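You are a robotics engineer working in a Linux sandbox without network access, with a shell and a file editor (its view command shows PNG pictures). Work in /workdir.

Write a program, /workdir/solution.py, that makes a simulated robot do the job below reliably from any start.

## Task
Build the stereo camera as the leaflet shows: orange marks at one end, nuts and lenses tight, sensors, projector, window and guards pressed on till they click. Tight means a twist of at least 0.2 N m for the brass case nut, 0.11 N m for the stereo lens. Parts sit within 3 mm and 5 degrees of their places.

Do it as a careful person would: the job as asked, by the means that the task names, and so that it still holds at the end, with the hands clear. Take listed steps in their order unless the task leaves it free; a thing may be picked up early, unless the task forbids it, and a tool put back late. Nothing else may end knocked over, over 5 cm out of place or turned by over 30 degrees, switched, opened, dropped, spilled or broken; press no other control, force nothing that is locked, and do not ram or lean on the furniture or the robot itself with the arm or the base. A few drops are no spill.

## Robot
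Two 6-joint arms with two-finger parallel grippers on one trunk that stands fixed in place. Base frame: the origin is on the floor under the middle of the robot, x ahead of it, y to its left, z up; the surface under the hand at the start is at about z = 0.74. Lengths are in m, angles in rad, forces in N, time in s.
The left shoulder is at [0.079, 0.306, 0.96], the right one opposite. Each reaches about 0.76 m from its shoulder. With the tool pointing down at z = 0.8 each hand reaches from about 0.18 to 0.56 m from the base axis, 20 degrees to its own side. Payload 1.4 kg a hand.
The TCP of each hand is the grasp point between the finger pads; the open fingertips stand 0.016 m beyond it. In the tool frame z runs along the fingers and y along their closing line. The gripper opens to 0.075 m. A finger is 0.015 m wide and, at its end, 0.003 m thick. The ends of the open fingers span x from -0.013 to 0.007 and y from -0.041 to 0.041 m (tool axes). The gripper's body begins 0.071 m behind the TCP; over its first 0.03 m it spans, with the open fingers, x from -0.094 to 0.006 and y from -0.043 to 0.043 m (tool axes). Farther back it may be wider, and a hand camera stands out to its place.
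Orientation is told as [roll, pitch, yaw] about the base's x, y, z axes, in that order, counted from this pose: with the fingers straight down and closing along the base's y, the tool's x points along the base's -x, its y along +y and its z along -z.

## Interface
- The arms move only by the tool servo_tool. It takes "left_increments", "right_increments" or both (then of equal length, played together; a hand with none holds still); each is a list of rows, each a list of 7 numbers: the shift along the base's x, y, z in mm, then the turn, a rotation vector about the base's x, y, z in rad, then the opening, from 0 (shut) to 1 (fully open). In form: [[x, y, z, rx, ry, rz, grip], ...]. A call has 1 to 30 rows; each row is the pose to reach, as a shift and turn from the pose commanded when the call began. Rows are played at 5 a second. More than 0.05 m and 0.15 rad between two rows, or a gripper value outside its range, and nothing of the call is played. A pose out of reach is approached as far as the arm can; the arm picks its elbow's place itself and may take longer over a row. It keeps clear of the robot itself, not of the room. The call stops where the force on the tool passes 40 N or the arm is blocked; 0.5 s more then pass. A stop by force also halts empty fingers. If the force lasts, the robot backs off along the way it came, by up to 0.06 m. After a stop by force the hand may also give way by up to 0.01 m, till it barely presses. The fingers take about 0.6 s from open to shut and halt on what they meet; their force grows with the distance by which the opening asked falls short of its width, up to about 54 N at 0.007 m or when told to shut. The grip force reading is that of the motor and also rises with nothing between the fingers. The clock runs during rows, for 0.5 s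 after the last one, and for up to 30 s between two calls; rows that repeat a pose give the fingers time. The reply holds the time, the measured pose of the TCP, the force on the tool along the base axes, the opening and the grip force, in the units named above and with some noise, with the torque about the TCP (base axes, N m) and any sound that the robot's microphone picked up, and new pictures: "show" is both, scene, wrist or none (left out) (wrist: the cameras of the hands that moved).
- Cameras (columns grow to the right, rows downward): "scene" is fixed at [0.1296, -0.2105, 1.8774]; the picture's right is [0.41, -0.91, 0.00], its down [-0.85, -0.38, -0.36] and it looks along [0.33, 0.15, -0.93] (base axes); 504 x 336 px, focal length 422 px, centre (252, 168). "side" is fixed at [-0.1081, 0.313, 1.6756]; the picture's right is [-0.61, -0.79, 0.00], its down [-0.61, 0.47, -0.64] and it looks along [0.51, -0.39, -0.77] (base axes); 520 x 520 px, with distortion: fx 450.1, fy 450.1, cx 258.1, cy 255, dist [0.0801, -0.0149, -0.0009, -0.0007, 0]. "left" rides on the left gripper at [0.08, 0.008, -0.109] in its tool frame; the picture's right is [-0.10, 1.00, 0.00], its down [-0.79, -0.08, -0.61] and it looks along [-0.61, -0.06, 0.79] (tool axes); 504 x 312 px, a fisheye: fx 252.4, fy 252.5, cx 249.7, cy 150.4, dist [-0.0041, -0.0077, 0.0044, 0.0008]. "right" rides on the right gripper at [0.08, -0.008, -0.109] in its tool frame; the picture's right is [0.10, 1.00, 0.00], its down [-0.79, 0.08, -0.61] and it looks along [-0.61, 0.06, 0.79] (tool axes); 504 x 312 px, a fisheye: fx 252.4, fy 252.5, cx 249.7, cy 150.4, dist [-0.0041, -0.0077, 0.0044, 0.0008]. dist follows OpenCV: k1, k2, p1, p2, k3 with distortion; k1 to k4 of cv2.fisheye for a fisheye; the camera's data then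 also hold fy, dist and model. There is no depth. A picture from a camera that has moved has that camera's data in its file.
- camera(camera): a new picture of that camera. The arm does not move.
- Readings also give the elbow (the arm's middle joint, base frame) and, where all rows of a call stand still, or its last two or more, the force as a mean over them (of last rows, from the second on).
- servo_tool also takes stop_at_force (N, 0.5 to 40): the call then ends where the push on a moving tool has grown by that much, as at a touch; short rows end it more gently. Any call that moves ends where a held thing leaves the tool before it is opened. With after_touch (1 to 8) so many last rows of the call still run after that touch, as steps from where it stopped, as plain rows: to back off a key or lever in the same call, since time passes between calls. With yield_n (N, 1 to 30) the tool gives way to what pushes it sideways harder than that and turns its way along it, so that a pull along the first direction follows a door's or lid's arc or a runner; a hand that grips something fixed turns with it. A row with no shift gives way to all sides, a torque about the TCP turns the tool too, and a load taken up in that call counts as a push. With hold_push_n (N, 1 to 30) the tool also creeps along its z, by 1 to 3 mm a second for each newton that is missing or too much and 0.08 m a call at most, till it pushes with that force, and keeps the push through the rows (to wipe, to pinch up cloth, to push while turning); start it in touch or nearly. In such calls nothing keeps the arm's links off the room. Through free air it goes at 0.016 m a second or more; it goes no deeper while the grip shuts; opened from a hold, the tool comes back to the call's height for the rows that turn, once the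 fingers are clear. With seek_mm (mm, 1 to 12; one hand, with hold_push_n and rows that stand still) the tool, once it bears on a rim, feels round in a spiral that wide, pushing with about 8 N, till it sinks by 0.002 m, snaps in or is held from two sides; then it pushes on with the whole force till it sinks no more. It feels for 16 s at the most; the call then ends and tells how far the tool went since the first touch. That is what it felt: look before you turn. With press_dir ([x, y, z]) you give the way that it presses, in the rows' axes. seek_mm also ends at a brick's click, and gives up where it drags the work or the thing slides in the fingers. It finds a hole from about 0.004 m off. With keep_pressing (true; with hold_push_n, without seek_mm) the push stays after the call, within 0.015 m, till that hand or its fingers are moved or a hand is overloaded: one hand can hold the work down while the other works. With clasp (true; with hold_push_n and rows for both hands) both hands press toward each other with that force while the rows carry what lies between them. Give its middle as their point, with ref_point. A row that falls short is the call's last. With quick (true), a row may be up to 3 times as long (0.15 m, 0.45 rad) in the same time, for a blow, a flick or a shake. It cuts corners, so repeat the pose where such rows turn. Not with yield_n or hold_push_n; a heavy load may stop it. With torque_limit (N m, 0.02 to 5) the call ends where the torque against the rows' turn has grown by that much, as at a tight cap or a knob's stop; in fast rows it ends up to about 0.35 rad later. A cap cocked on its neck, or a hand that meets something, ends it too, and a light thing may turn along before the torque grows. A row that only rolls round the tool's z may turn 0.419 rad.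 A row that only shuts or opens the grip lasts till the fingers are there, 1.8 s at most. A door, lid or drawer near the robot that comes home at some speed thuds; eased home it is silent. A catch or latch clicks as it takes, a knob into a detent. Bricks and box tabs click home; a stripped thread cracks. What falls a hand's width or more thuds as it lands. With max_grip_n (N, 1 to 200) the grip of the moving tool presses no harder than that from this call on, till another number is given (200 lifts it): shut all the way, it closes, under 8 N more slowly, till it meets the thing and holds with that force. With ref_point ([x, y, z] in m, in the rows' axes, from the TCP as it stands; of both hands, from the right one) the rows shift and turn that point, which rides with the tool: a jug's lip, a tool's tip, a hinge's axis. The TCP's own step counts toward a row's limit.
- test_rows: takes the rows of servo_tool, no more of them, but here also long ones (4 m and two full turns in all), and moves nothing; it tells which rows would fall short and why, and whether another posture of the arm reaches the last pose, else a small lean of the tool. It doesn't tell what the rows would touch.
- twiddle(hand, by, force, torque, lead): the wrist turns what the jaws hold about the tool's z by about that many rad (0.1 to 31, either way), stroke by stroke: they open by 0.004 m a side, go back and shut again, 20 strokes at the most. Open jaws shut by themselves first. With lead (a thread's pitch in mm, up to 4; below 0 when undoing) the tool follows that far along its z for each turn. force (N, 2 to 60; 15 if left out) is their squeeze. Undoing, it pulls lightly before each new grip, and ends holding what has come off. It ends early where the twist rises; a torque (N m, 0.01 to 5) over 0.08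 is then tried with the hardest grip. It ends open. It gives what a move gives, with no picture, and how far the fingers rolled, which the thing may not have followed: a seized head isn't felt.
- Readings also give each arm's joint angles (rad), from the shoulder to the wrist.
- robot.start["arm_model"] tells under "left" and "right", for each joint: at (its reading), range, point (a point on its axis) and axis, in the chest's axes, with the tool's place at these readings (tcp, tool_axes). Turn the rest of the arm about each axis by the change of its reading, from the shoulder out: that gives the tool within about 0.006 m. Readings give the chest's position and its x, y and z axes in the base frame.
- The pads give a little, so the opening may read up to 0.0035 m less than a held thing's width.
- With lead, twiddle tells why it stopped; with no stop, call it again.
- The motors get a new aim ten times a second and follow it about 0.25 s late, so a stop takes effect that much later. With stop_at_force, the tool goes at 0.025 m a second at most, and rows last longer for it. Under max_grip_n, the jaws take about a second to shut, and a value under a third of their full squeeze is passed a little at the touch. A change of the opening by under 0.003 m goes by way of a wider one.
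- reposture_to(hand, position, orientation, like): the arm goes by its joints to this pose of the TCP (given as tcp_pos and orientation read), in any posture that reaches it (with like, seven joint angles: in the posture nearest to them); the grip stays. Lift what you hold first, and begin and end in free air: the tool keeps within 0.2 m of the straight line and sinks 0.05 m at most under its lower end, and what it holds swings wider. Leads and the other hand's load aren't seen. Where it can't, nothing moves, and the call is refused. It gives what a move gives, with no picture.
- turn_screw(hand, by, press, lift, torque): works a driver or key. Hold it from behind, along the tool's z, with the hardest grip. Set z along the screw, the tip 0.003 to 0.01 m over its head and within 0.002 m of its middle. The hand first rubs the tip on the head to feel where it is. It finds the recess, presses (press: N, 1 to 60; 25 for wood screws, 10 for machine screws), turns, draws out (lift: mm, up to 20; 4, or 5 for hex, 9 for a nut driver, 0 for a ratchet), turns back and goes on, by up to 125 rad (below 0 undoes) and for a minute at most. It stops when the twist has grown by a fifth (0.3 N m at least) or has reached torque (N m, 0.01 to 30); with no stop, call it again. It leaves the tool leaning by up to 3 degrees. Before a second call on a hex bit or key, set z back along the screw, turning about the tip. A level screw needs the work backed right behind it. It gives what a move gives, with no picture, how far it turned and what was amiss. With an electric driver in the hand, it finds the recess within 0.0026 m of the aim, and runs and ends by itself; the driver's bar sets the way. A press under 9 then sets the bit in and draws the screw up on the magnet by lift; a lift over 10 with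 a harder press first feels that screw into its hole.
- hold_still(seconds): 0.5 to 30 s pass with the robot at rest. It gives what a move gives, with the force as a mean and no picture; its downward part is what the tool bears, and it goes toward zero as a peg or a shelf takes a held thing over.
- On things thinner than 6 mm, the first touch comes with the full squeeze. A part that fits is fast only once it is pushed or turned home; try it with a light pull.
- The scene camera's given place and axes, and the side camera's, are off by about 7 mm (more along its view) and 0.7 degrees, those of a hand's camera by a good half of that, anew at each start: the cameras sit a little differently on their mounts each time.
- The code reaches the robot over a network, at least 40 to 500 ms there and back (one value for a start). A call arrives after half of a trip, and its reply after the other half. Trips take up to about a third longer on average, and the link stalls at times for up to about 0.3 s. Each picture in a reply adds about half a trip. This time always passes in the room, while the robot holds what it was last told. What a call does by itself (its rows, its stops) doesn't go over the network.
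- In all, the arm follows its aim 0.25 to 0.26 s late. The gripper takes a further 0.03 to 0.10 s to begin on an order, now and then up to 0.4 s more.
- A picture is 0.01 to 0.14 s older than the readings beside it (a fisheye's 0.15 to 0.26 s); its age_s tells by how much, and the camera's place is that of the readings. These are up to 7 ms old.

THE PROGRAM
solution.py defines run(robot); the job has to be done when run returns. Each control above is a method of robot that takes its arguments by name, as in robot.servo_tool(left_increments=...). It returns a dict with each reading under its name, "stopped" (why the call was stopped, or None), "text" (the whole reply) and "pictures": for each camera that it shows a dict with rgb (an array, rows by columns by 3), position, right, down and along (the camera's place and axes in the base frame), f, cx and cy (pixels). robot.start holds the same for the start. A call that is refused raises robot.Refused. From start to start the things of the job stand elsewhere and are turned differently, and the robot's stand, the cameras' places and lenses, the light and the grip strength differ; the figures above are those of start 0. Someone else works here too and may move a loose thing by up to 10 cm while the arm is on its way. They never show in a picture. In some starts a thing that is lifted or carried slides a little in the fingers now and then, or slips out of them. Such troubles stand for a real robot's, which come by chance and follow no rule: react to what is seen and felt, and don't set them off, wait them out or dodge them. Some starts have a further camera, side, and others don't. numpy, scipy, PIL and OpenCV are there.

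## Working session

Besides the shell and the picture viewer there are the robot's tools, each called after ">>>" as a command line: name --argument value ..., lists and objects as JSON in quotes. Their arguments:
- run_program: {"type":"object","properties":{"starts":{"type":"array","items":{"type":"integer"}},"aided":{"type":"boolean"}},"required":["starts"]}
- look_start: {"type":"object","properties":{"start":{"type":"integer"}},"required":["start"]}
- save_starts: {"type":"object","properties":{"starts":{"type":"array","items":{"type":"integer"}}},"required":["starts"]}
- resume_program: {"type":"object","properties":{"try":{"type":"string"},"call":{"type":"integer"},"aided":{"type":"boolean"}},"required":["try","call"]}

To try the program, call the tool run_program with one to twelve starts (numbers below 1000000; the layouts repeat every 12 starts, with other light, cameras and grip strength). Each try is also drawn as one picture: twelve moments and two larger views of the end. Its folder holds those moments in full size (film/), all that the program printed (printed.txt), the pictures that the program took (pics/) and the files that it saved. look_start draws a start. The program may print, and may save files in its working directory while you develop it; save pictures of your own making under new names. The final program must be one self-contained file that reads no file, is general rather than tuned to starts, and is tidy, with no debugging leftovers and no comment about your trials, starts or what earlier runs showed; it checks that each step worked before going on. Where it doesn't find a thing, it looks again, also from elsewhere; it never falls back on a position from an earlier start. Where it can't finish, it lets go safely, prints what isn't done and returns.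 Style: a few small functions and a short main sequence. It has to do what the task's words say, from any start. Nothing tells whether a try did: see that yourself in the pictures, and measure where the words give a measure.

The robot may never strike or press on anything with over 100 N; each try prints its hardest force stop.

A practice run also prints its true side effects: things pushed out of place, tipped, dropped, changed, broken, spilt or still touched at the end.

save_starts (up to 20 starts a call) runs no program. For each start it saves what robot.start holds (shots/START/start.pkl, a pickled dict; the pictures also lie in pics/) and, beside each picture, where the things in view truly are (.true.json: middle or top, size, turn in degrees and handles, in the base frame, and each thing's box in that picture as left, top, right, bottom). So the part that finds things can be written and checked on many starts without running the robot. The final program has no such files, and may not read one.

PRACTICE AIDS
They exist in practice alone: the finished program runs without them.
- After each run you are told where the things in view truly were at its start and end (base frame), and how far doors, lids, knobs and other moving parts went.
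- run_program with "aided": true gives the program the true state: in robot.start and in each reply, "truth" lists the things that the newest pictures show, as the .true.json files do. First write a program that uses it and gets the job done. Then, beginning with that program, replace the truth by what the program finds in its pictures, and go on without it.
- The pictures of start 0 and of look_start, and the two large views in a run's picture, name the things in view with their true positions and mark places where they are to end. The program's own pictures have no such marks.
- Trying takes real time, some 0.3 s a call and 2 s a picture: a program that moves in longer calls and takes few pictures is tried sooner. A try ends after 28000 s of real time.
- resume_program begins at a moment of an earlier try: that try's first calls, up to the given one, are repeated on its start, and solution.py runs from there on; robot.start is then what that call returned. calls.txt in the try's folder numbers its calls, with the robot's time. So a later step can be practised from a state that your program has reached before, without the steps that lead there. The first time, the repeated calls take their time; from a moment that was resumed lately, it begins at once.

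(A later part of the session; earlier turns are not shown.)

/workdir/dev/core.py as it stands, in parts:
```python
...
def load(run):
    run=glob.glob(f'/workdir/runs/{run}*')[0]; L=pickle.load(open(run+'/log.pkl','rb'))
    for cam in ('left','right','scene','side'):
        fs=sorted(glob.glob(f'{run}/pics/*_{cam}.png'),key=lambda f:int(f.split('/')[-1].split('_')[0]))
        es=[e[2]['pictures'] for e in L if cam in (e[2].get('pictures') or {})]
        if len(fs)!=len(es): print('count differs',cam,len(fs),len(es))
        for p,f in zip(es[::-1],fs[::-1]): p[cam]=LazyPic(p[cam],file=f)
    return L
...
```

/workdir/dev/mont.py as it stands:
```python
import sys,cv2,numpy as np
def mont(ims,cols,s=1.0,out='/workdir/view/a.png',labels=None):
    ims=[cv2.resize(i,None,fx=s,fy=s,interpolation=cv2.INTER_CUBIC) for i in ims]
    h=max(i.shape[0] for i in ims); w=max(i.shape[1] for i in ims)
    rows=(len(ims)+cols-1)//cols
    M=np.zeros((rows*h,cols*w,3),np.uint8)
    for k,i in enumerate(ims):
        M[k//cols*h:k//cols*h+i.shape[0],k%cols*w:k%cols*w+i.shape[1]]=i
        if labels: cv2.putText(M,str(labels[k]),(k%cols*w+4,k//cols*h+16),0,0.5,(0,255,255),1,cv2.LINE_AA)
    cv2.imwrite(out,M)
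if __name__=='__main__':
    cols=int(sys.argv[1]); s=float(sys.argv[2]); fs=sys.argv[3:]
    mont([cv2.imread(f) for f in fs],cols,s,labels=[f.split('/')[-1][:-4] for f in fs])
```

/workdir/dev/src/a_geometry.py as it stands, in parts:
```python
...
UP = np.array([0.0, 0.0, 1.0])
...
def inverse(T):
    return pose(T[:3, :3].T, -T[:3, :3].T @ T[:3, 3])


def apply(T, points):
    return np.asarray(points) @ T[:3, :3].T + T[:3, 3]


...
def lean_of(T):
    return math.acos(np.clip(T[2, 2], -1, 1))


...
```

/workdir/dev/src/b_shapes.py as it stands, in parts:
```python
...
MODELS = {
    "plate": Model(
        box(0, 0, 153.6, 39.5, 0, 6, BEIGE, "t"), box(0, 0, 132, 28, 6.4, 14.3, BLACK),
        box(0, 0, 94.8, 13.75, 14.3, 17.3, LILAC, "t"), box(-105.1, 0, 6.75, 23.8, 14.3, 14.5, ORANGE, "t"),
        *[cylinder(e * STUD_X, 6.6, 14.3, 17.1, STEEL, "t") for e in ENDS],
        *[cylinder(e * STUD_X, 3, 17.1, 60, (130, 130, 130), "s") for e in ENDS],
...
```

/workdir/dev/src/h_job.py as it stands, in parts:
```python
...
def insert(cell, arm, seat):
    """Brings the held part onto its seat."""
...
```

```bash
cd /workdir; cat > dev/t45.py <<'EOF'
# in-hand pose: belief at grasp vs later, and truth
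import sys,glob,re,pickle; sys.path.insert(0,'/workdir/dev')
from core import *
import collections
S=collections.defaultdict(list)
for d in sorted(glob.glob('/workdir/runs/01[78]*')+glob.glob('/workdir/runs/021*')):
    try: L=pickle.load(open(d+'/log.pkl','rb'))
    except Exception: continue
    lastfree=None; cur=None
    for i,(n,k,o,notes) in enumerate(L):
        if 'things' not in notes or 'truth' not in o: continue
        held=[(kk,T) for kk,T,par in notes['things'] if par==notes['hand']]
        if notes['where']=='straddle': lastfree=notes['pose']; cur=None
        if not held or lastfree is None: continue
        kind,T=held[0]
        c=[t for t in o['truth'] if t['name'].endswith(kind)]
        if not c: continue
        t=min(c,key=lambda t:np.linalg.norm(np.array(t['centre'])-T[:3,3]))
        H=notes['pose']
        true_local=apply(inverse(H),np.array(t['centre']))*1000
        bel_local=apply(inverse(H)@T,UP*MODELS[kind].height/2)*1000
        up0=lastfree[:3,:3].T@UP     # the part's axis in the hand at the grasp
        rigid_tilt=np.degrees(np.arccos((H[:3,:3]@up0)[2]))
        bel_dev=np.degrees(np.arccos(np.clip((H[:3,:3]@up0)@T[:3,2],-1,1)))
        if cur is None: cur=dict(run=d[-2:],i=i,kind=kind,rows=[]); S[kind].append(cur)
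        cur['rows'].append((i,notes['where'],true_local,bel_local,t['tilt'],rigid_tilt,np.degrees(lean_of(T)),bel_dev))
pickle.dump(dict(S),open('/workdir/dev/inhand.pkl','wb'))
np.set_printoptions(precision=1,suppress=True)
for kind,cs in S.items():
    a=[]
    for c in cs:
        r=[x for x in c['rows'] if x[1]=='try_entry']
        if r: a.append((r[0][4],r[0][5],r[0][6],r[0][7],*(r[0][2]-r[0][3]),*(r[0][2]-c['rows'][0][2]))); 
        if r and (r[0][4]>=2 or np.abs(r[0][2]-c['rows'][0][2]).max()>2): print('   ',kind,c['run'],r[0][0],np.array(a[-1]))
    a=np.array(a); print(kind,len(a),'true tilt mean %.1f; |true-rigid| %.1f |true-bel| %.1f; belief dev %.1f'%(a[:,0].mean(),np.abs(a[:,0]-a[:,1]).mean(),np.abs(a[:,0]-a[:,2]).mean(),a[:,3].mean()),'T-B mean',a[:,4:7].mean(0),'sd',a[:,4:7].std(0))
EOF
python dev/t45.py
```

```text
    board 72 54 [  0.    0.4   0.1   0.3  -4.9  -6.6   2.2 -11.7  -1.8   4.2]
    board 73 34 [ 0.   0.1  0.1  0.2 -6.8 -1.4  4.   2.6  2.1 -1.4]
    board 75 52 [ 0.   0.4  0.3  0.2 -4.8 11.5  1.  -6.6 -0.1  1.2]
    board 76 49 [ 0.   0.3  0.2  0.1 -5.4  9.1  2.6  2.6 11.5 -0. ]
    board 77 48 [ 0.   2.6  0.2  2.8  7.1  9.9 -3.4 -3.4 23.8  4. ]
    board 78 33 [ 0.   0.4  0.3  0.3 -8.   6.6  3.  -4.4  0.1  1.7]
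    board 79 40 [ 2.   2.   1.7  0.3 -5.5 -7.2  6.   0.7 -2.2 -1.4]
    board 80 63 [ 0.   0.3  0.2  0.3  3.   4.8 -2.5  5.  -0.5 -4.4]
    board 82 58 [ 0.   0.4  0.3  0.2  0.3  9.5  0.1 -6.4 15.9  3.3]
    board 83 47 [ 0.   0.2  0.1  0.3 -7.6  4.   2.5 -9.  -1.   3. ]
board 12 true tilt mean 0.2; |true-rigid| 0.5 |true-bel| 0.2; belief dev 0.4 T-B mean [-2.2  3.1  1. ] sd [5.9 6.3 3.3]
    sensor 72 77 [ 1.   0.6  0.2  0.7 -4.7 -5.6  1.5 -4.5  1.5  0.5]
    sensor 72 102 [ 0.   0.6  0.2  0.4 -3.5 -6.3  3.2 -3.9  1.3  3.6]
    sensor 73 57 [  0.    0.3   0.5   0.3  -7.7  -4.    4.   -0.6 -11.1   1. ]
    sensor 73 81 [ 0.   0.4  0.3  0.5 -8.4 -4.2  3.9 -5.2  9.3  2.2]
    sensor 74 70 [ 1.   0.6  0.3  0.2 11.2 -2.8 -2.4  0.8 -3.1 -0.6]
    sensor 74 90 [  0.    0.6   0.5   0.1  12.5  -3.1  -4.7   8.4 -12.4  -3.4]
    sensor 75 73 [ 0.   0.4  0.2  0.2 -4.1 10.7  1.5 -4.4  0.3  1.5]
    sensor 75 94 [ 0.   0.6  0.4  0.5 -6.4 11.5  3.   0.9  5.4  0.1]
    sensor 76 70 [ 0.   0.5  0.5  0.2 -4.3  9.4  2.9 -3.7  1.7  2.8]
    sensor 76 90 [ 0.   0.4  0.3  0.1 -6.4  9.2  5.  -3.5  2.8  3.4]
    sensor 77 75 [ 0.   0.5  0.4  0.4  8.  10.5 -2.9 -3.5  6.3  1.7]
    sensor 77 95 [ 1.   0.9  0.5  0.5  5.7  9.8 -4.2  0.9 -3.9 -0. ]
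    sensor 78 54 [ 0.   0.3  0.3  0.2 -5.9  5.3  2.8 -3.6  1.1  2.3]
    sensor 78 78 [ 0.   0.4  0.4  0.2 -6.8  4.9  7.2 -4.5  2.4  4.9]
    sensor 79 60 [ 1.   0.8  0.6  0.6 -6.3 -6.4  3.6 -6.4  2.7  3.7]
    sensor 79 81 [ 0.   0.3  0.2  0.2 -3.9 -5.7  5.9  2.2 -5.3 -1.3]
    sensor 80 84 [ 0.   0.4  0.4  0.1  4.   4.6 -1.8  4.9 -1.6 -2.2]
    sensor 80 105 [ 0.   0.2  0.2  0.2  4.4  4.2 -2.   3.9 -2.7 -2.2]
    sensor 81 89 [ 0.   0.7  0.4  0.3 -4.3 -0.2  4.1 -3.3  3.8  3. ]
    sensor 82 79 [ 0.   0.5  0.4  0.2  1.4  9.7  0.  -5.1  2.7  2.1]
    sensor 82 100 [  1.    0.6   0.2   0.8   6.4   0.8  -7.5   4.2 -10.4  -5.2]
    sensor 83 69 [ 0.   0.3  0.4  0.3 -6.7  3.6  2.5 -5.3 -3.5  1.3]
    sensor 83 97 [ 1.   0.4  0.5  0.7 -6.3  4.7  3.8  0.2  2.3  0.2]
sensor 24 true tilt mean 0.2; |true-rigid| 0.4 |true-bel| 0.4; belief dev 0.3 T-B mean [-1.5  2.5  1.3] sd [6.3 6.1 3.6]
    projector 72 121 [ 0.   0.3  0.4  0.5 -3.1 -6.7  1.8 -4.7  2.2  2.8]
    projector 73 99 [ 0.   0.4  0.1  0.5 -0.8 12.   0.6  9.6 20.4 -1.9]
    projector 74 116 [ 1.   0.7  0.2  0.8  7.3 -0.6 -8.7  2.4 -6.6 -4.8]
    projector 75 113 [ 1.   1.1  0.   1.1 13.7  3.8 -3.5 14.1 -6.5 -3.9]
    projector 76 112 [ 0.   0.3  0.2  0.4  7.   7.  -2.4  8.  -0.2 -3.2]
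    projector 77 117 [  1.    0.3   0.2   0.6   8.3  -7.9  -3.9  -2.1 -20.8   1.2]
    projector 78 100 [ 0.   0.3  0.3  0.   5.9  6.3 -3.6  7.3  1.6 -4.8]
    projector 79 101 [ 0.   0.2  0.2  0.4 -4.4  7.2  4.3  1.  13.2  0. ]
    projector 80 142 [ 1.   0.9  0.1  0.8  1.1  6.6  0.8 -4.7  7.6  1. ]
    projector 81 124 [ 1.   0.8  0.4  1.2 -6.  -2.4  2.1 -1.5 -2.   1.9]
    projector 82 126 [  1.    1.3   0.3   1.    7.1  -3.3  -7.1   3.3 -17.2  -4.2]
    projector 83 122 [ 1.   0.8  0.2  0.8  4.   4.7 -4.5  6.   2.  -7.8]
projector 13 true tilt mean 0.6; |true-rigid| 0.3 |true-bel| 0.6; belief dev 0.7 T-B mean [ 2.8  1.5 -1.8] sd [5.8 6.2 3.7]
    spacer 73 121 [  1.    0.9   0.4   0.5 -12.1  -1.9   4.6  -1.6   4.9   0.9]
    spacer 73 147 [ 1.   1.7  0.7  1.  -9.3  3.7  5.9  2.   9.4  0.3]
    spacer 74 142 [ 1.   1.1  0.7  0.4  9.   4.7 -3.3 -1.9  7.1  0.7]
    spacer 74 167 [  6.    6.2   0.5   5.8  13.6  -0.6 -10.5   3.3  -7.1  -2.5]
    spacer 74 208 [ 3.   3.   0.3  2.7  9.8 -3.2 -5.5  1.3  3.5 -1.7]
    spacer 75 185 [ 1.   0.7  0.6  0.2  1.7 13.7 -1.5  6.4 -0.5 -4.2]
    spacer 75 213 [  1.    0.8   0.7   0.2 -11.5   8.7   5.4  -3.2  -2.1   2. ]
    spacer 76 190 [  0.    0.1   0.3   0.4 -10.4   5.5   4.9  -2.8   7.6   1.1]
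    spacer 76 230 [  1.    0.6   6.5   6.   -7.   -4.3   2.8  -3.1 -14.3   2.1]
    spacer 76 343 [ 3.   2.8  0.4  3.1  2.9  9.8  1.2  6.   3.4 -1.3]
    spacer 76 386 [  2.    1.3   0.2   1.5  -3.8  -9.8  -0.4   4.8 -12.3  -1.1]
    spacer 76 426 [ 1.   1.1  0.9  0.2 -5.9  8.5  6.4 -5.4 -2.6  5.5]
    spacer 77 155 [ 0.   0.5  0.7  0.3 11.9  5.6 -3.6  3.8 -1.1 -1.3]
    spacer 77 181 [ 1.   0.6  0.1  0.5  2.8 11.2 -1.  -3.7  2.   2.4]
    spacer 78 129 [ 2.   2.5  0.5  2.  -2.9  5.8  1.6 -0.3 -0.5  0.3]
    spacer 78 148 [ 0.   0.3  0.9  1.1 -2.7 10.6  3.2 -0.3  5.8  0.9]
    spacer 79 122 [ 2.   2.2  0.8  3.  -8.2 -2.9  3.3  0.2  0.  -0.4]
    spacer 79 143 [ 1.   0.9  0.8  1.7 -7.3  0.4  7.2 -2.5  8.2  2.7]
    spacer 80 241 [ 2.   2.3  0.4  2.3 -4.3  8.7 -0.7  0.9  1.5 -1.7]
    spacer 80 278 [ 0.   0.5  0.5  0.1  2.2  4.9 -1.4  3.3 -0.6 -3.3]
    spacer 80 355 [ 1.   1.2  0.6  1.7  4.2  3.2 -1.6  4.  -1.3 -1.1]
    spacer 80 477 [ 2.   2.7  0.3  2.9  3.9  2.9 -1.  -0.7 -0.1 -0.3]
    spacer 80 532 [ 2.   3.3  0.4  3.6  4.1  2.7 -1.2 -0.1 -0.1 -0.5]
    spacer 80 581 [ 2.   1.9  0.3  2.2  4.5  2.9 -1.1  0.4 -0.4 -0.9]
    spacer 81 229 [ 0.   0.9  0.6  0.3 -2.2  5.7  3.8 -0.6  2.   2.3]
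    spacer 82 147 [ 0.   0.4  0.6  1.   6.5  8.5 -1.5  0.1  2.7  0.9]
    spacer 82 169 [ 1.   0.8  0.3  0.5 -5.  10.2  2.2  0.1  3.7  0.5]
    spacer 83 165 [ 0.   0.2  0.8  0.8 -4.7  5.3  2.6  1.1  2.4 -0.2]
spacer 34 true tilt mean 1.2; |true-rigid| 0.4 |true-bel| 1.1; belief dev 1.6 T-B mean [-0.5  4.3  0.6] sd [6.6 5.1 3.6]
    shell 73 181 [  0.    0.5   0.1   0.4   5.4 -13.7  -3.1  12.2 -11.3 -13.5]
    shell 74 234 [ 1.   1.   0.5  0.7  3.3 11.5 -0.9 12.  21.6 -1.1]
    shell 75 253 [  0.    0.3   0.1   0.1 -11.6  -7.3   3.6 -24.9 -20.6   7.7]
    shell 77 220 [  0.    0.4   0.5   0.1  -7.6   7.8   6.  -16.4   6.4  12.6]
    shell 78 171 [  0.    0.5   0.4   0.3  -2.8  -7.8   2.   -7.7 -18.4   4.1]
    shell 79 180 [ 1.   0.7  0.5  0.3  2.2 -6.1 -4.3 -3.1 -0.1 -1. ]
    shell 81 274 [ 1.   0.5  0.2  0.4 -0.4 -6.2 -0.1  4.9  0.4 -1.9]
    shell 82 212 [  1.    1.2   0.5   0.8 -11.8   0.4   1.5  -0.2   6.1   0.2]
    shell 83 232 [  0.    0.1   0.3   0.2  -0.6  -7.1   0.3   2.9 -12.8  -1.6]
shell 9 true tilt mean 0.4; |true-rigid| 0.3 |true-bel| 0.4; belief dev 0.4 T-B mean [-2.7 -3.2  0.6] sd [6.  7.7 3. ]
    nut 73 203 [  0.    0.1   0.1   0.2 -11.9  -1.8   5.9  -0.7   3.9   1. ]
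    nut 73 308 [  1.    0.5   0.2   0.3 -10.5   5.7   6.6  -2.1  16.2   2.1]
    nut 74 262 [ 0.   0.3  0.4  0.1  5.2 -8.7 -2.   4.1  0.3 -1.2]
    nut 74 363 [ 0.   0.5  0.2  0.3 12.2 -0.4 -4.9  8.4 -9.  -3.3]
    nut 75 275 [ 0.   0.5  0.4  0.1  4.  13.4 -1.2  6.7  2.7 -3.2]
    nut 75 368 [  0.    0.8   0.2   0.6 -11.1   8.3   7.2  -3.    7.7   2.9]
    nut 77 330 [ 0.   0.   0.3  0.2  8.4  4.  -5.8 -0.8 -8.   0.3]
    nut 78 284 [ 0.   0.2  0.1  0.1 -5.7  1.6  6.  -3.2  3.4  4.2]
    nut 79 200 [ 0.   0.4  0.4  0.  -7.6 -2.9  3.5 -1.8  2.9  1.2]
    nut 79 302 [ 0.   0.6  0.3  0.4 -6.4 -0.1  7.1 -4.3  7.   4.8]
    nut 81 294 [ 0.   0.3  0.2  0.5 -2.8  4.2  1.8  0.6  2.6  1. ]
    nut 81 393 [ 0.   0.6  0.5  0.1 -5.5 -0.4  3.5 -4.6  2.9  3.5]
    nut 82 235 [ 0.   0.4  0.2  0.6  8.9  7.1 -2.8  4.5 -3.2 -0.8]
    nut 82 329 [ 0.   0.   0.2  0.3 -5.2  9.8  3.5 -0.2  4.5  1.5]
    nut 83 351 [ 0.   0.2  0.3  0.4 -1.7  6.6  2.3  3.9  6.8 -1.7]
nut 18 true tilt mean 0.1; |true-rigid| 0.3 |true-bel| 0.3; belief dev 0.2 T-B mean [-1.4  3.5  1.7] sd [7.6 5.1 4.1]
    lens 73 409 [  1.    0.5   0.1   0.5 -10.1   0.2   9.1  -3.9  -6.3   4.1]
    lens 73 480 [ 2.   1.8  0.6  1.2 -6.1 -9.9  3.9  1.4 -9.2 -0.6]
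    lens 74 483 [ 2.   1.8  0.6  1.3  9.9  2.6 -3.5  4.  13.4 -1.4]
    lens 74 551 [ 2.   2.5  0.3  2.8 11.2  1.5 -4.6  0.1  8.5 -0.4]
    lens 75 459 [  1.    0.6   0.4   0.2 -10.9   4.4   4.9   1.8  -2.4   0.1]
    lens 75 548 [ 2.   2.1  0.1  2.2  0.3 13.6  1.2 -1.1  0.8  0.5]
    lens 75 630 [  1.    2.    2.2   0.8  -9.7   1.6   4.8  -2.5 -16.    0.3]
    lens 75 735 [ 3.   0.3  1.9  2.2 -3.1  6.8 -2.2 -5.6 -5.7 -2.3]
    lens 77 428 [ 1.   0.7  0.4  0.3  0.3 12.9  0.5  0.6  5.4 -0.1]
    lens 77 508 [ 0.   0.4  0.2  0.6  0.6 11.7 -0.3 -1.5  4.1 -0. ]
    lens 78 384 [ 1.   1.   0.3  1.1 -5.7 -1.   3.9  3.4 -7.3 -1.8]
    lens 78 470 [ 2.   2.3  0.5  1.7 -9.4  1.3  4.   1.  -4.3 -0.3]
    lens 79 448 [  2.    1.8   1.2   1.9  -4.6 -10.6   2.4  -1.1  -3.4  -3. ]
    lens 79 527 [  2.    0.9   0.6   0.6 -10.7 -12.6  -0.7  -6.   -5.7  -4.7]
    lens 81 500 [ 3.   2.9  0.6  2.4 -5.  -2.1  3.5  2.3 -4.1  0.2]
    lens 81 574 [ 1.   1.4  4.1  2.7 -7.1  0.   4.9 -1.3 -7.5  0.1]
    lens 82 518 [ 0.   0.3  0.2  0.2 -4.   9.   1.5  2.2  1.7 -1.1]
    lens 83 447 [ 1.   0.6  0.4  0.2 -4.9 -3.   4.6  2.8 -5.6 -0.5]
    lens 83 522 [ 1.   0.6  0.4  0.4 -6.9 -2.   2.6 -0.4 -3.4 -0.4]
lens 20 true tilt mean 1.4; |true-rigid| 0.5 |true-bel| 1.1; belief dev 1.2 T-B mean [-4.   1.6  2.1] sd [5.9 7.3 3.2]
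    window 73 618 [  3.    2.8   0.4   2.6 -10.9   2.7   5.4  -3.8  -3.    2.7]
    window 74 620 [ 1.   0.6  0.5  0.6  9.   2.7 -2.9 -1.7  5.6  1.1]
    window 77 587 [ 2.   1.5  0.2  1.3  9.2  4.9 -4.7  2.3  3.2 -1.9]
    window 83 593 [ 1.   0.3  0.9  1.  -6.4 -1.7  3.2  0.7 -3.5 -1. ]
window 7 true tilt mean 1.3; |true-rigid| 0.4 |true-bel| 0.9; belief dev 1.1 T-B mean [-2.3  2.1  1.1] sd [7.5 3.3 3.4]
    guard 73 646 [  1.    0.1   0.3   0.3  -4.2 -10.8   3.9   0.7  -4.7  -0.6]
    guard 73 679 [ 0.   0.6  0.7  0.5 -5.  -8.9  3.7  1.  -8.  -0.5]
    guard 74 641 [ 1.   0.5  0.6  0.2  8.7  3.8 -3.1 -1.1 10.5  0.1]
    guard 74 671 [ 0.   0.1  0.3  0.2 10.4  1.4 -3.5  0.   9.3 -0.2]
    guard 77 610 [ 1.   0.8  0.4  0.5  1.2 12.2  0.2 -1.   3.   1.6]
    guard 78 581 [ 1.   1.   0.4  0.8 -5.6 -1.9  3.4  3.2 -9.4 -1.6]
    guard 81 672 [ 0.   0.4  0.3  0.1 -4.6 -1.7  2.1 -0.1  4.2  0.2]
    guard 81 703 [ 1.   0.6  0.5  0.3 -5.4  0.1  2.1  0.3 -5.9 -0.8]
    guard 82 613 [ 0.   0.5  0.3  0.4 -4.   7.5  2.7 -2.6 -2.9  1.7]
    guard 83 619 [ 1.   0.9  0.4  0.6 -5.3 -2.5  4.6 -0.2 -2.6  0.5]
    guard 83 645 [ 0.   0.3  0.3  0.1 -5.8 -1.2  3.   0.3 -4.1  0.6]
guard 14 true tilt mean 0.5; |true-rigid| 0.4 |true-bel| 0.5; belief dev 0.3 T-B mean [-2.2  1.3  1.8] sd [5.3 6.6 2.4]
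```

```bash
cd /workdir; ls; ls dev dev/src; wc -l dev/src/*; cat dev/mk.sh; cp -r dev/src dev/src_v5
```

```text
dev
pics
runs
shots
solution.py
start0
view
dev:
ba.py
ba2.py
calls.py
core.py
dbg.py
e0.py
e1.py
e2.py
e3.py
e4.py
e5.py
e6.py
e7.py
e8.py
fit.py
inhand.pkl
k0.py
kin.py
layout0.pkl
layout1.pkl
layout10.pkl
layout11.pkl
layout2.pkl
layout3.pkl
layout4.pkl
layout5.pkl
layout6.pkl
layout7.pkl
layout8.pkl
layout9.pkl
lg.sh
mk.sh
mock.py
models.py
mont.py
p1.py
show.py
solution_018.py
src
src_v1
src_v2
src_v3
src_v4
sub.py
t1.py
t10.py
t11.py
t12.py
t13.py
t14.py
t15.py
t16.py
t2.py
t20.py
t21.py
t22.py
t23.py
t24.py
t25.py
t26.py
t27.py
t28.py
t29.py
t3.py
t30.py
t31.py
t32.py
t33.py
t34.py
t35.py
t36.py
t4.py
t40.py
t41.py
t42.py
t43.py
t44.py
t45.py
t5.py
t6.py
t7.py
t8.py
t9.py
x1.py
x2.py
x3.py
x4.py
x_ring.py
xlib.py
zoom.py

dev/src:
a_geometry.py
b_shapes.py
c_vision.py
d_belief.py
e_arm.py
e_find.py
f_plan.py
g_cell.py
h_job.py
  167 dev/src/a_geometry.py
  150 dev/src/b_shapes.py
  185 dev/src/c_vision.py
  220 dev/src/d_belief.py
  151 dev/src/e_arm.py
  129 dev/src/e_find.py
  179 dev/src/f_plan.py
  206 dev/src/g_cell.py
  398 dev/src/h_job.py
 1785 total
#!/bin/bash
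cd /workdir; cat dev/src/[a-y]_*.py dev/dbg.py "$@" > solution.py; python -c "import ast;ast.parse(open('solution.py').read())"
```

```bash
cd /workdir; cat dev/src/a_geometry.py dev/src/b_shapes.py
```

```text
"""Builds the stereo camera of the leaflet with two soft arms, guided by their hand cameras."""
import collections
import contextlib
import itertools
import math

import cv2
import numpy as np
from scipy.linalg import block_diag
from scipy.spatial.transform import Rotation

MM = 0.001
TABLE_Z = 0.74
SIDE = {"left": 1, "right": -1}
UP = np.array([0.0, 0.0, 1.0])
FULL_OPENING = 0.075


class Trouble(Exception):
    """Something didn't work out; another try may mend it."""


class Moved(Trouble):
    """Things don't lie as they were believed to."""


class Slipped(Trouble):
    """A held part has left the fingers."""


# ---------------------------------------------------------------- poses

def rotation(vector):
    return cv2.Rodrigues(np.asarray(vector, float))[0]


def rotation_vector(R):
    return Rotation.from_matrix(R).as_rotvec()


def pose(R, position):
    T = np.eye(4)
    T[:3, :3], T[:3, 3] = R, position
    return T


def upright(position, yaw=0.0):
    return pose(rotation(UP * yaw), position)


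def shifted(T, shift):
    T = T.copy()
    T[..., :3, 3] += shift
    return T


def inverse(T):
    return pose(T[:3, :3].T, -T[:3, :3].T @ T[:3, 3])


def apply(T, points):
    return np.asarray(points) @ T[:3, :3].T + T[:3, 3]


def twist(step):
    return pose(rotation(step[3:]), step[:3])


def untwist(T):
    return np.r_[T[:3, 3], rotation_vector(T[:3, :3])]


def adjoint(T):
    """Carries a small motion (shift, turn) from T's own frame to the outer one."""
    R = T[:3, :3]
    return np.block([[R, np.cross(T[:3, 3], R.T).T], [np.zeros((3, 3)), R]])


def yaw_of(T):
    return math.atan2(T[1, 0], T[0, 0])


def lean_of(T):
    return math.acos(np.clip(T[2, 2], -1, 1))


def wrapped(angle, period=2 * math.pi):
    return (angle + period / 2) % period - period / 2


def difference(A, B):
    """The shift and turn, in the base's axes, that lead from pose A to pose B."""
    return np.r_[B[:3, 3] - A[:3, 3], rotation_vector(B[:3, :3] @ A[:3, :3].T)]


def stepped(T, step):
    return pose(rotation(step[3:]) @ T[:3, :3], T[:3, 3] + step[:3])


def slid(T, toward):
    """The pose that comes nearest to another by sliding and turning on the level."""
    return stepped(T, difference(T, toward) * [1, 1, 0, 0, 0, 1])


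def tool_pose(position, yaw, tilt):
    """Fingers down, then tilted away from the hand camera about their level closing line."""
    yaw, tilt = np.broadcast_arrays(yaw, tilt)
    c, s, ct, st = np.cos(yaw), np.sin(yaw), np.cos(tilt), np.sin(tilt)
    T = np.zeros(yaw.shape + (4, 4))
    T[..., :3, 0] = np.stack([-c * ct, -s * ct, -st], -1)
    T[..., :3, 1] = np.stack([-s, c, 0 * c], -1)
    T[..., :3, 2] = np.stack([c * st, s * st, -ct], -1)
    T[..., 3, 3] = 1
    return shifted(T, position)


# ---------------------------------------------------------------- the arms' kinematics

JOINT_LOW = np.array([-2.56, -1.51, 0.33, -1.51, 0.06, -2.03])
JOINT_HIGH = np.array([3.0, 2.04, 3.03, 1.51, 3.08, 2.03])
JOINT_MARGIN = np.array([0.1, 0.1, 0, 0.16, 0.1, 0.1])  # by this much a joint may meet its end before it reads so
JOINT_HOME = np.array([0, 0, 1, 1, 1, 0]) * math.pi / 2
JOINT_POINTS = np.array([[0, 0, 0], [20, 0, 0], [20, 0, 264], [265, 0, 324], [265, 0, 250], [265, 0, 250]]) * MM
UPPER_ARM, FOREARM, STRAIGHT_ELBOW = 0.264, math.hypot(0.245, 0.06), math.atan2(0.06, 0.245)
TOOL_DOWN = np.diag([-1.0, 1.0, -1.0])


def shoulder(hand):
    return np.array([0.06, 0.3 * SIDE[hand], 0.96])


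def bearing(hand, position):
    """The direction in which the arm reaches out to a position."""
    offset = position - shoulder(hand)
    return math.atan2(offset[1], offset[0])


def forward(hand, joints):
    """The tool's pose, and the small motion that each joint gives it."""
    side = SIDE[hand]
    axes = np.array([[0, 0, -side], [0, 1, 0], [0, 1, 0], [0, 1, 0], [side, 0, 0], [0, 0, side]], float)
    T, points, turned_axes = upright(shoulder(hand)), [], []
    for point, axis, angle in zip(JOINT_POINTS, axes, joints - JOINT_HOME):
        points.append(apply(T, point))
        turned_axes.append(T[:3, :3] @ axis)
        R = rotation(axis * angle)
        T = T @ pose(R, point - R @ point)
    return T @ pose(TOOL_DOWN, [0.221, 0, 0.0837]), np.hstack([np.cross(points, turned_axes), turned_axes]).T


def backward(hand, T):
    """Joint angles for one or many tool poses; the elbow is straight where they lie too far."""
    side, x, z = SIDE[hand], T[..., :3, 0], T[..., :3, 2]
    wrist = T[..., :3, 3] - 0.1663 * z - 0.044 * x - shoulder(hand)
    swing = np.arctan2(wrist[..., 1], wrist[..., 0])
    c, s = np.cos(swing), np.sin(swing)
    tilt = np.arctan2(z[..., 0] * c + z[..., 1] * s, -z[..., 2])
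    out = wrist[..., 0] * c + wrist[..., 1] * s - 0.02 - 0.074 * np.sin(tilt)
    up = wrist[..., 2] + 0.074 * np.cos(tilt)
    cosine = (out ** 2 + up ** 2 - UPPER_ARM ** 2 - FOREARM ** 2) / (2 * UPPER_ARM * FOREARM)
    bend = np.arccos(np.clip(cosine, -1, 1))
    lift = np.arctan2(out, up) - np.arctan2(FOREARM * np.sin(bend), UPPER_ARM + FOREARM * np.cos(bend))
    elbow = bend + STRAIGHT_ELBOW
    sway = math.pi / 2 + side * np.arcsin(np.clip(z[..., 1] * c - z[..., 0] * s, -1, 1))
    sway_axis = np.stack([c * np.cos(tilt), s * np.cos(tilt), np.sin(tilt)], -1)
    roll = side * np.arctan2((np.cross(sway_axis, x) * z).sum(-1), -(sway_axis * x).sum(-1))
    return np.stack([-side * swing, lift, elbow, math.pi - tilt - lift - elbow, sway, roll], -1)


# ---------------------------------------------------------------- what the things look like

TABLE_GREY, BEIGE, BLACK, LILAC = (165, 165, 165), (215, 212, 200), (45, 45, 48), (135, 135, 165)
ORANGE, GREEN, BLUE, RED = (225, 110, 50), (45, 110, 60), (20, 70, 140), (205, 40, 35)
GOLD, CREAM, STEEL, WHITE = (200, 160, 55), (205, 198, 175), (180, 180, 180), (200, 200, 195)
STUD_X, LENS_X, SINK_X = 116, 62, 30


def box(x, y, half_x, half_y, bottom, top, colour, edges="tbs"):
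    """Sizes in mm; edges names those worth looking for: top, bottom, sides."""
    return False, (x, y, half_x, half_y, bottom, top), colour, edges


def cylinder(x, radius, bottom, top, colour, edges="tbs"):
    return True, (x, 0, radius, radius, bottom, top), colour, edges


def disc(x, radius, height, colour):
    return cylinder(x, radius, height, height + 0.05, colour, "t")


class Model:
    """A thing as upright boxes and cylinders, with the origin in the middle of its foot."""

    def __init__(self, *shapes):
        rounds, sizes, colours, self.edge_kinds = zip(*shapes)
        self.round, self.colour = np.array(rounds), np.array(colours, float)
        self.middle, self.half, self.heights = np.split(np.array(sizes) * MM, 3, axis=1)
        self.extent = (np.abs(self.middle) + self.half).max(0)
        self.height = self.heights.max()
        self.radius = math.hypot(*self.extent, self.height / 2)
        self.rims = [self._rim(i) for i in range(len(shapes))]
        self.outline = np.array([[*point, z] for (rim, _), heights in zip(self.rims, self.heights) for point in rim[::4] for z in heights])
        levels = [MM] if self.extent[0] > 0.1 else [MM, self.height]
        self.footprint = np.array(list(itertools.product(*(np.linspace(-e, e, int(e / 0.006) + 2) for e in self.extent), levels)))

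    def middle_at(self, T):
        return apply(T, UP * self.height / 2)

    def resting(self, quarters, yaw=0.0):
        """Its pose over the origin when it stands (0), lies on its side (1) or is upside down (2)."""
        R = rotation(UP * yaw) @ rotation([0, quarters * math.pi / 2, 0])
        return pose(R, UP * (self.extent[0] if quarters == 1 else self.height / 2) - R @ UP * self.height / 2)

    def _rim(self, i):
        half = self.half[i]
        if self.round[i]:
            angles = np.linspace(0, 2 * math.pi, max(16, int(half[0] * 4700)), endpoint=False)
            c, s = np.cos(angles), np.sin(angles)
            return self.middle[i] + half * np.c_[c, s], np.c_[-s, c]
        points, directions = [], []
        for along, sign in itertools.product(np.eye(2), (-1, 1)):
            length = half @ along
            steps = np.linspace(-1, 1, int(np.clip(length / MM, 3, 60))) * max(length - 1.5 * MM, length / 2)
            points.append(self.middle[i] + np.outer(steps, along) + sign * half * (1 - along))
            directions.append(np.tile(along, (len(steps), 1)))
        return np.vstack(points), np.vstack(directions)

    def _posts(self, i, eye):
        if not self.round[i]:
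            return self.middle[i] + self.half[i] * np.array([[1, 1], [1, -1], [-1, 1], [-1, -1]])
        x, y = eye[:2] - self.middle[i]
        angles = math.atan2(y, x) + np.array([1, -1]) * math.acos(min(1, self.half[i, 0] / math.hypot(x, y, 1e-9)))
        return self.middle[i] + self.half[i] * np.c_[np.cos(angles), np.sin(angles)]

    def edges(self, eye):
        """Points on the edges, the edges' directions and the shapes that they belong to."""
        rows = []
        for i, (kinds, (bottom, top), (rim, along)) in enumerate(zip(self.edge_kinds, self.heights, self.rims)):
            ones = np.ones(len(rim))
            rows += [np.c_[rim, z * ones, along, 0 * ones, i * ones] for k, z in (("t", top), ("b", bottom)) if k in kinds]
            if "s" in kinds:
                levels = np.linspace(bottom, top, max(2, int((top - bottom) * 750)) + 2)[1:-1]
                rows.append([[*post, z, *UP, i] for post in self._posts(i, eye) for z in levels])
        rows = np.vstack(rows)
        return rows[:, :3], rows[:, 3:6], rows[:, 6].astype(int)

    def cast(self, eye, rays):
        """For each ray the depth (9 for a miss), the shape, whether on its side, and the colour hit."""
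        rays = np.where(np.abs(rays) < 1e-9, 1e-9, rays)
        low, high = ((z - eye[2]) / rays[:, 2:] for z in self.heights.T)
        offset = self.middle - eye[:2]
        (mid_x, span_x), (mid_y, span_y) = (
            (offset[:, k] / rays[:, k, None], self.half[:, k] / np.abs(rays[:, k, None])) for k in (0, 1))
        flat, toward = (rays[:, :2] ** 2).sum(1, keepdims=True), rays[:, :2] @ offset.T
        square = toward ** 2 - flat * ((offset ** 2).sum(1) - self.half[:, 0] ** 2)
        root = np.sqrt(np.maximum(square, 0))
        enter = np.where(self.round, np.where(square > 0, (toward - root) / flat, 9), np.maximum(mid_x - span_x, mid_y - span_y))
        leave = np.where(self.round, (toward + root) / flat, np.minimum(mid_x + span_x, mid_y + span_y))
        depth = np.maximum(enter, np.minimum(low, high))
        depth = np.where((depth > 0) & (depth <= np.minimum(leave, np.maximum(low, high))), depth, 9)
        first = np.arange(len(rays)), depth.argmin(1)
        hit = depth[first] < 9
        on_side = hit & (enter[first] == depth[first])
        colour = np.where(hit[:, None], self.colour[first[1]] * np.where(on_side, 0.7, 1)[:, None], TABLE_GREY)
        return depth[first], np.where(hit, first[1], -1), on_side, colour

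    def distance(self, points):
        """How far points lie from the thing; below zero inside it."""
        offset = np.abs(points[..., None, :2] - self.middle)
        beside = np.where(self.round, np.hypot(offset[..., 0], offset[..., 1]) - self.half[:, 0], (offset - self.half).max(-1))
        z = points[..., None, 2]
        return np.maximum(beside, np.maximum(z - self.heights[:, 1], self.heights[:, 0] - z)).min(-1)


ENDS = (-1, 1)
LONG_KINDS = ("plate", "shell", "board")
CORNERS = list(itertools.product(ENDS, ENDS))
MODELS = {
    "plate": Model(
        box(0, 0, 153.6, 39.5, 0, 6, BEIGE, "t"), box(0, 0, 132, 28, 6.4, 14.3, BLACK),
        box(0, 0, 94.8, 13.75, 14.3, 17.3, LILAC, "t"), box(-105.1, 0, 6.75, 23.8, 14.3, 14.5, ORANGE, "t"),
        *[cylinder(e * STUD_X, 6.6, 14.3, 17.1, STEEL, "t") for e in ENDS],
        *[cylinder(e * STUD_X, 3, 17.1, 60, (130, 130, 130), "s") for e in ENDS],
        *[box(e * 123.5, f * 32.3, 9, 3.3, 6, 12.2, BEIGE, "t") for e, f in CORNERS],
        *[box(e * 136.4, f * 26, 3.3, 9.6, 6, 12.2, BEIGE, "t") for e, f in CORNERS]),
    "board": Model(
        box(0, 0, 125, 22, 0.8, 2, GREEN, "tb"), box(-102.8, 0, 6.4, 22, 2, 2.1, ORANGE, "t"),
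        *[box(x, 0, half, half, 2, 7.3, CREAM, "t") for x, half in ((0, 7.6), (-LENS_X, 5.6), (LENS_X, 5.6))],
        *[box(e * SINK_X, 0, 7.8, 14, 2, 18, (125, 125, 128), "s") for e in ENDS]),
    "shell": Model(
        box(0, 0, 132, 28, 1, 30.5, BLUE), box(-96.5, 0, 6.4, 24.7, 30.5, 30.7, ORANGE, "t"),
        *[cylinder(e * LENS_X, 17.4, 30.5, 38, STEEL, "t") for e in ENDS],
        *[disc(e * LENS_X, 12.9, 38, (50, 60, 80)) for e in ENDS]),
    "sensor": Model(
        box(0, 0, 13.8, 13.8, 0, 14.5, BLACK), box(0, 0, 8.9, 8.9, 14.5, 16.1, GOLD, "t"),
        box(0, 0, 6.5, 6.5, 16.1, 16.2, (70, 135, 140), "t")),
    "projector": Model(cylinder(0, 14.3, 0, 16.1, RED), cylinder(0, 8.2, 16.1, 18.7, RED, "t"), disc(0, 5.9, 19.1, (60, 60, 60))),
    "spacer": Model(cylinder(0, 6.9, 0, 20.9, WHITE), disc(0, 3.6, 20.9, (70, 68, 60))),
    "nut": Model(cylinder(0, 11.8, 5.3, 14.7, GOLD), cylinder(0, 8.3, 0, 5.3, GOLD, "bs"), disc(0, 3.2, 14.7, (90, 65, 15))),
    "window": Model(cylinder(0, 14, 4.8, 16, BLACK), cylinder(0, 8.7, 0, 4.8, BLACK, "bs"), disc(0, 13, 16.8, (130, 90, 95))),
    "lens": Model(cylinder(0, 15, 5.7, 39, BLACK), cylinder(0, 11.5, 0, 5.7, (110, 110, 110), "bs"), disc(0, 13.8, 39.5, (95, 95, 105))),
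    "guard": Model(
        cylinder(0, 21, 0, 45.2, (200, 200, 200), "bs"), cylinder(0, 21, 45.2, 47.9, (55, 55, 55), "tb"),
        disc(0, 14.5, 48.1, (100, 100, 100))),
}

# One finger's outline in the tool frame, y counted from its pad: down the outer side, round the tip, up the inner side.
FINGER = np.array([
    [6.6, 16.5, -32.8], [6.7, 10.2, -17.7], [6.6, 7.5, -10.7], [6.6, 4.7, 5.4], [6.8, 2.6, 16], [6, 0, 16],
    [-4.1, 0, 15.8], [-15.1, 0, 4.4], [-24.9, 0.5, -6.5], [-44.6, 1.8, -28.3]]) * MM
PAD = np.array([-2.5, 0, 10]) * MM  # where the pads bear
FINGER_ROOT = np.array([[-90, 2, -71], [6.6, 0, -75], [6.6, 30, -75], [6.6, 29, -58]]) * MM


def on_both_fingers(points, opening):
    one = points + [0, opening / 2, 0]
    return np.stack([one, one * [1, -1, 1]])
```

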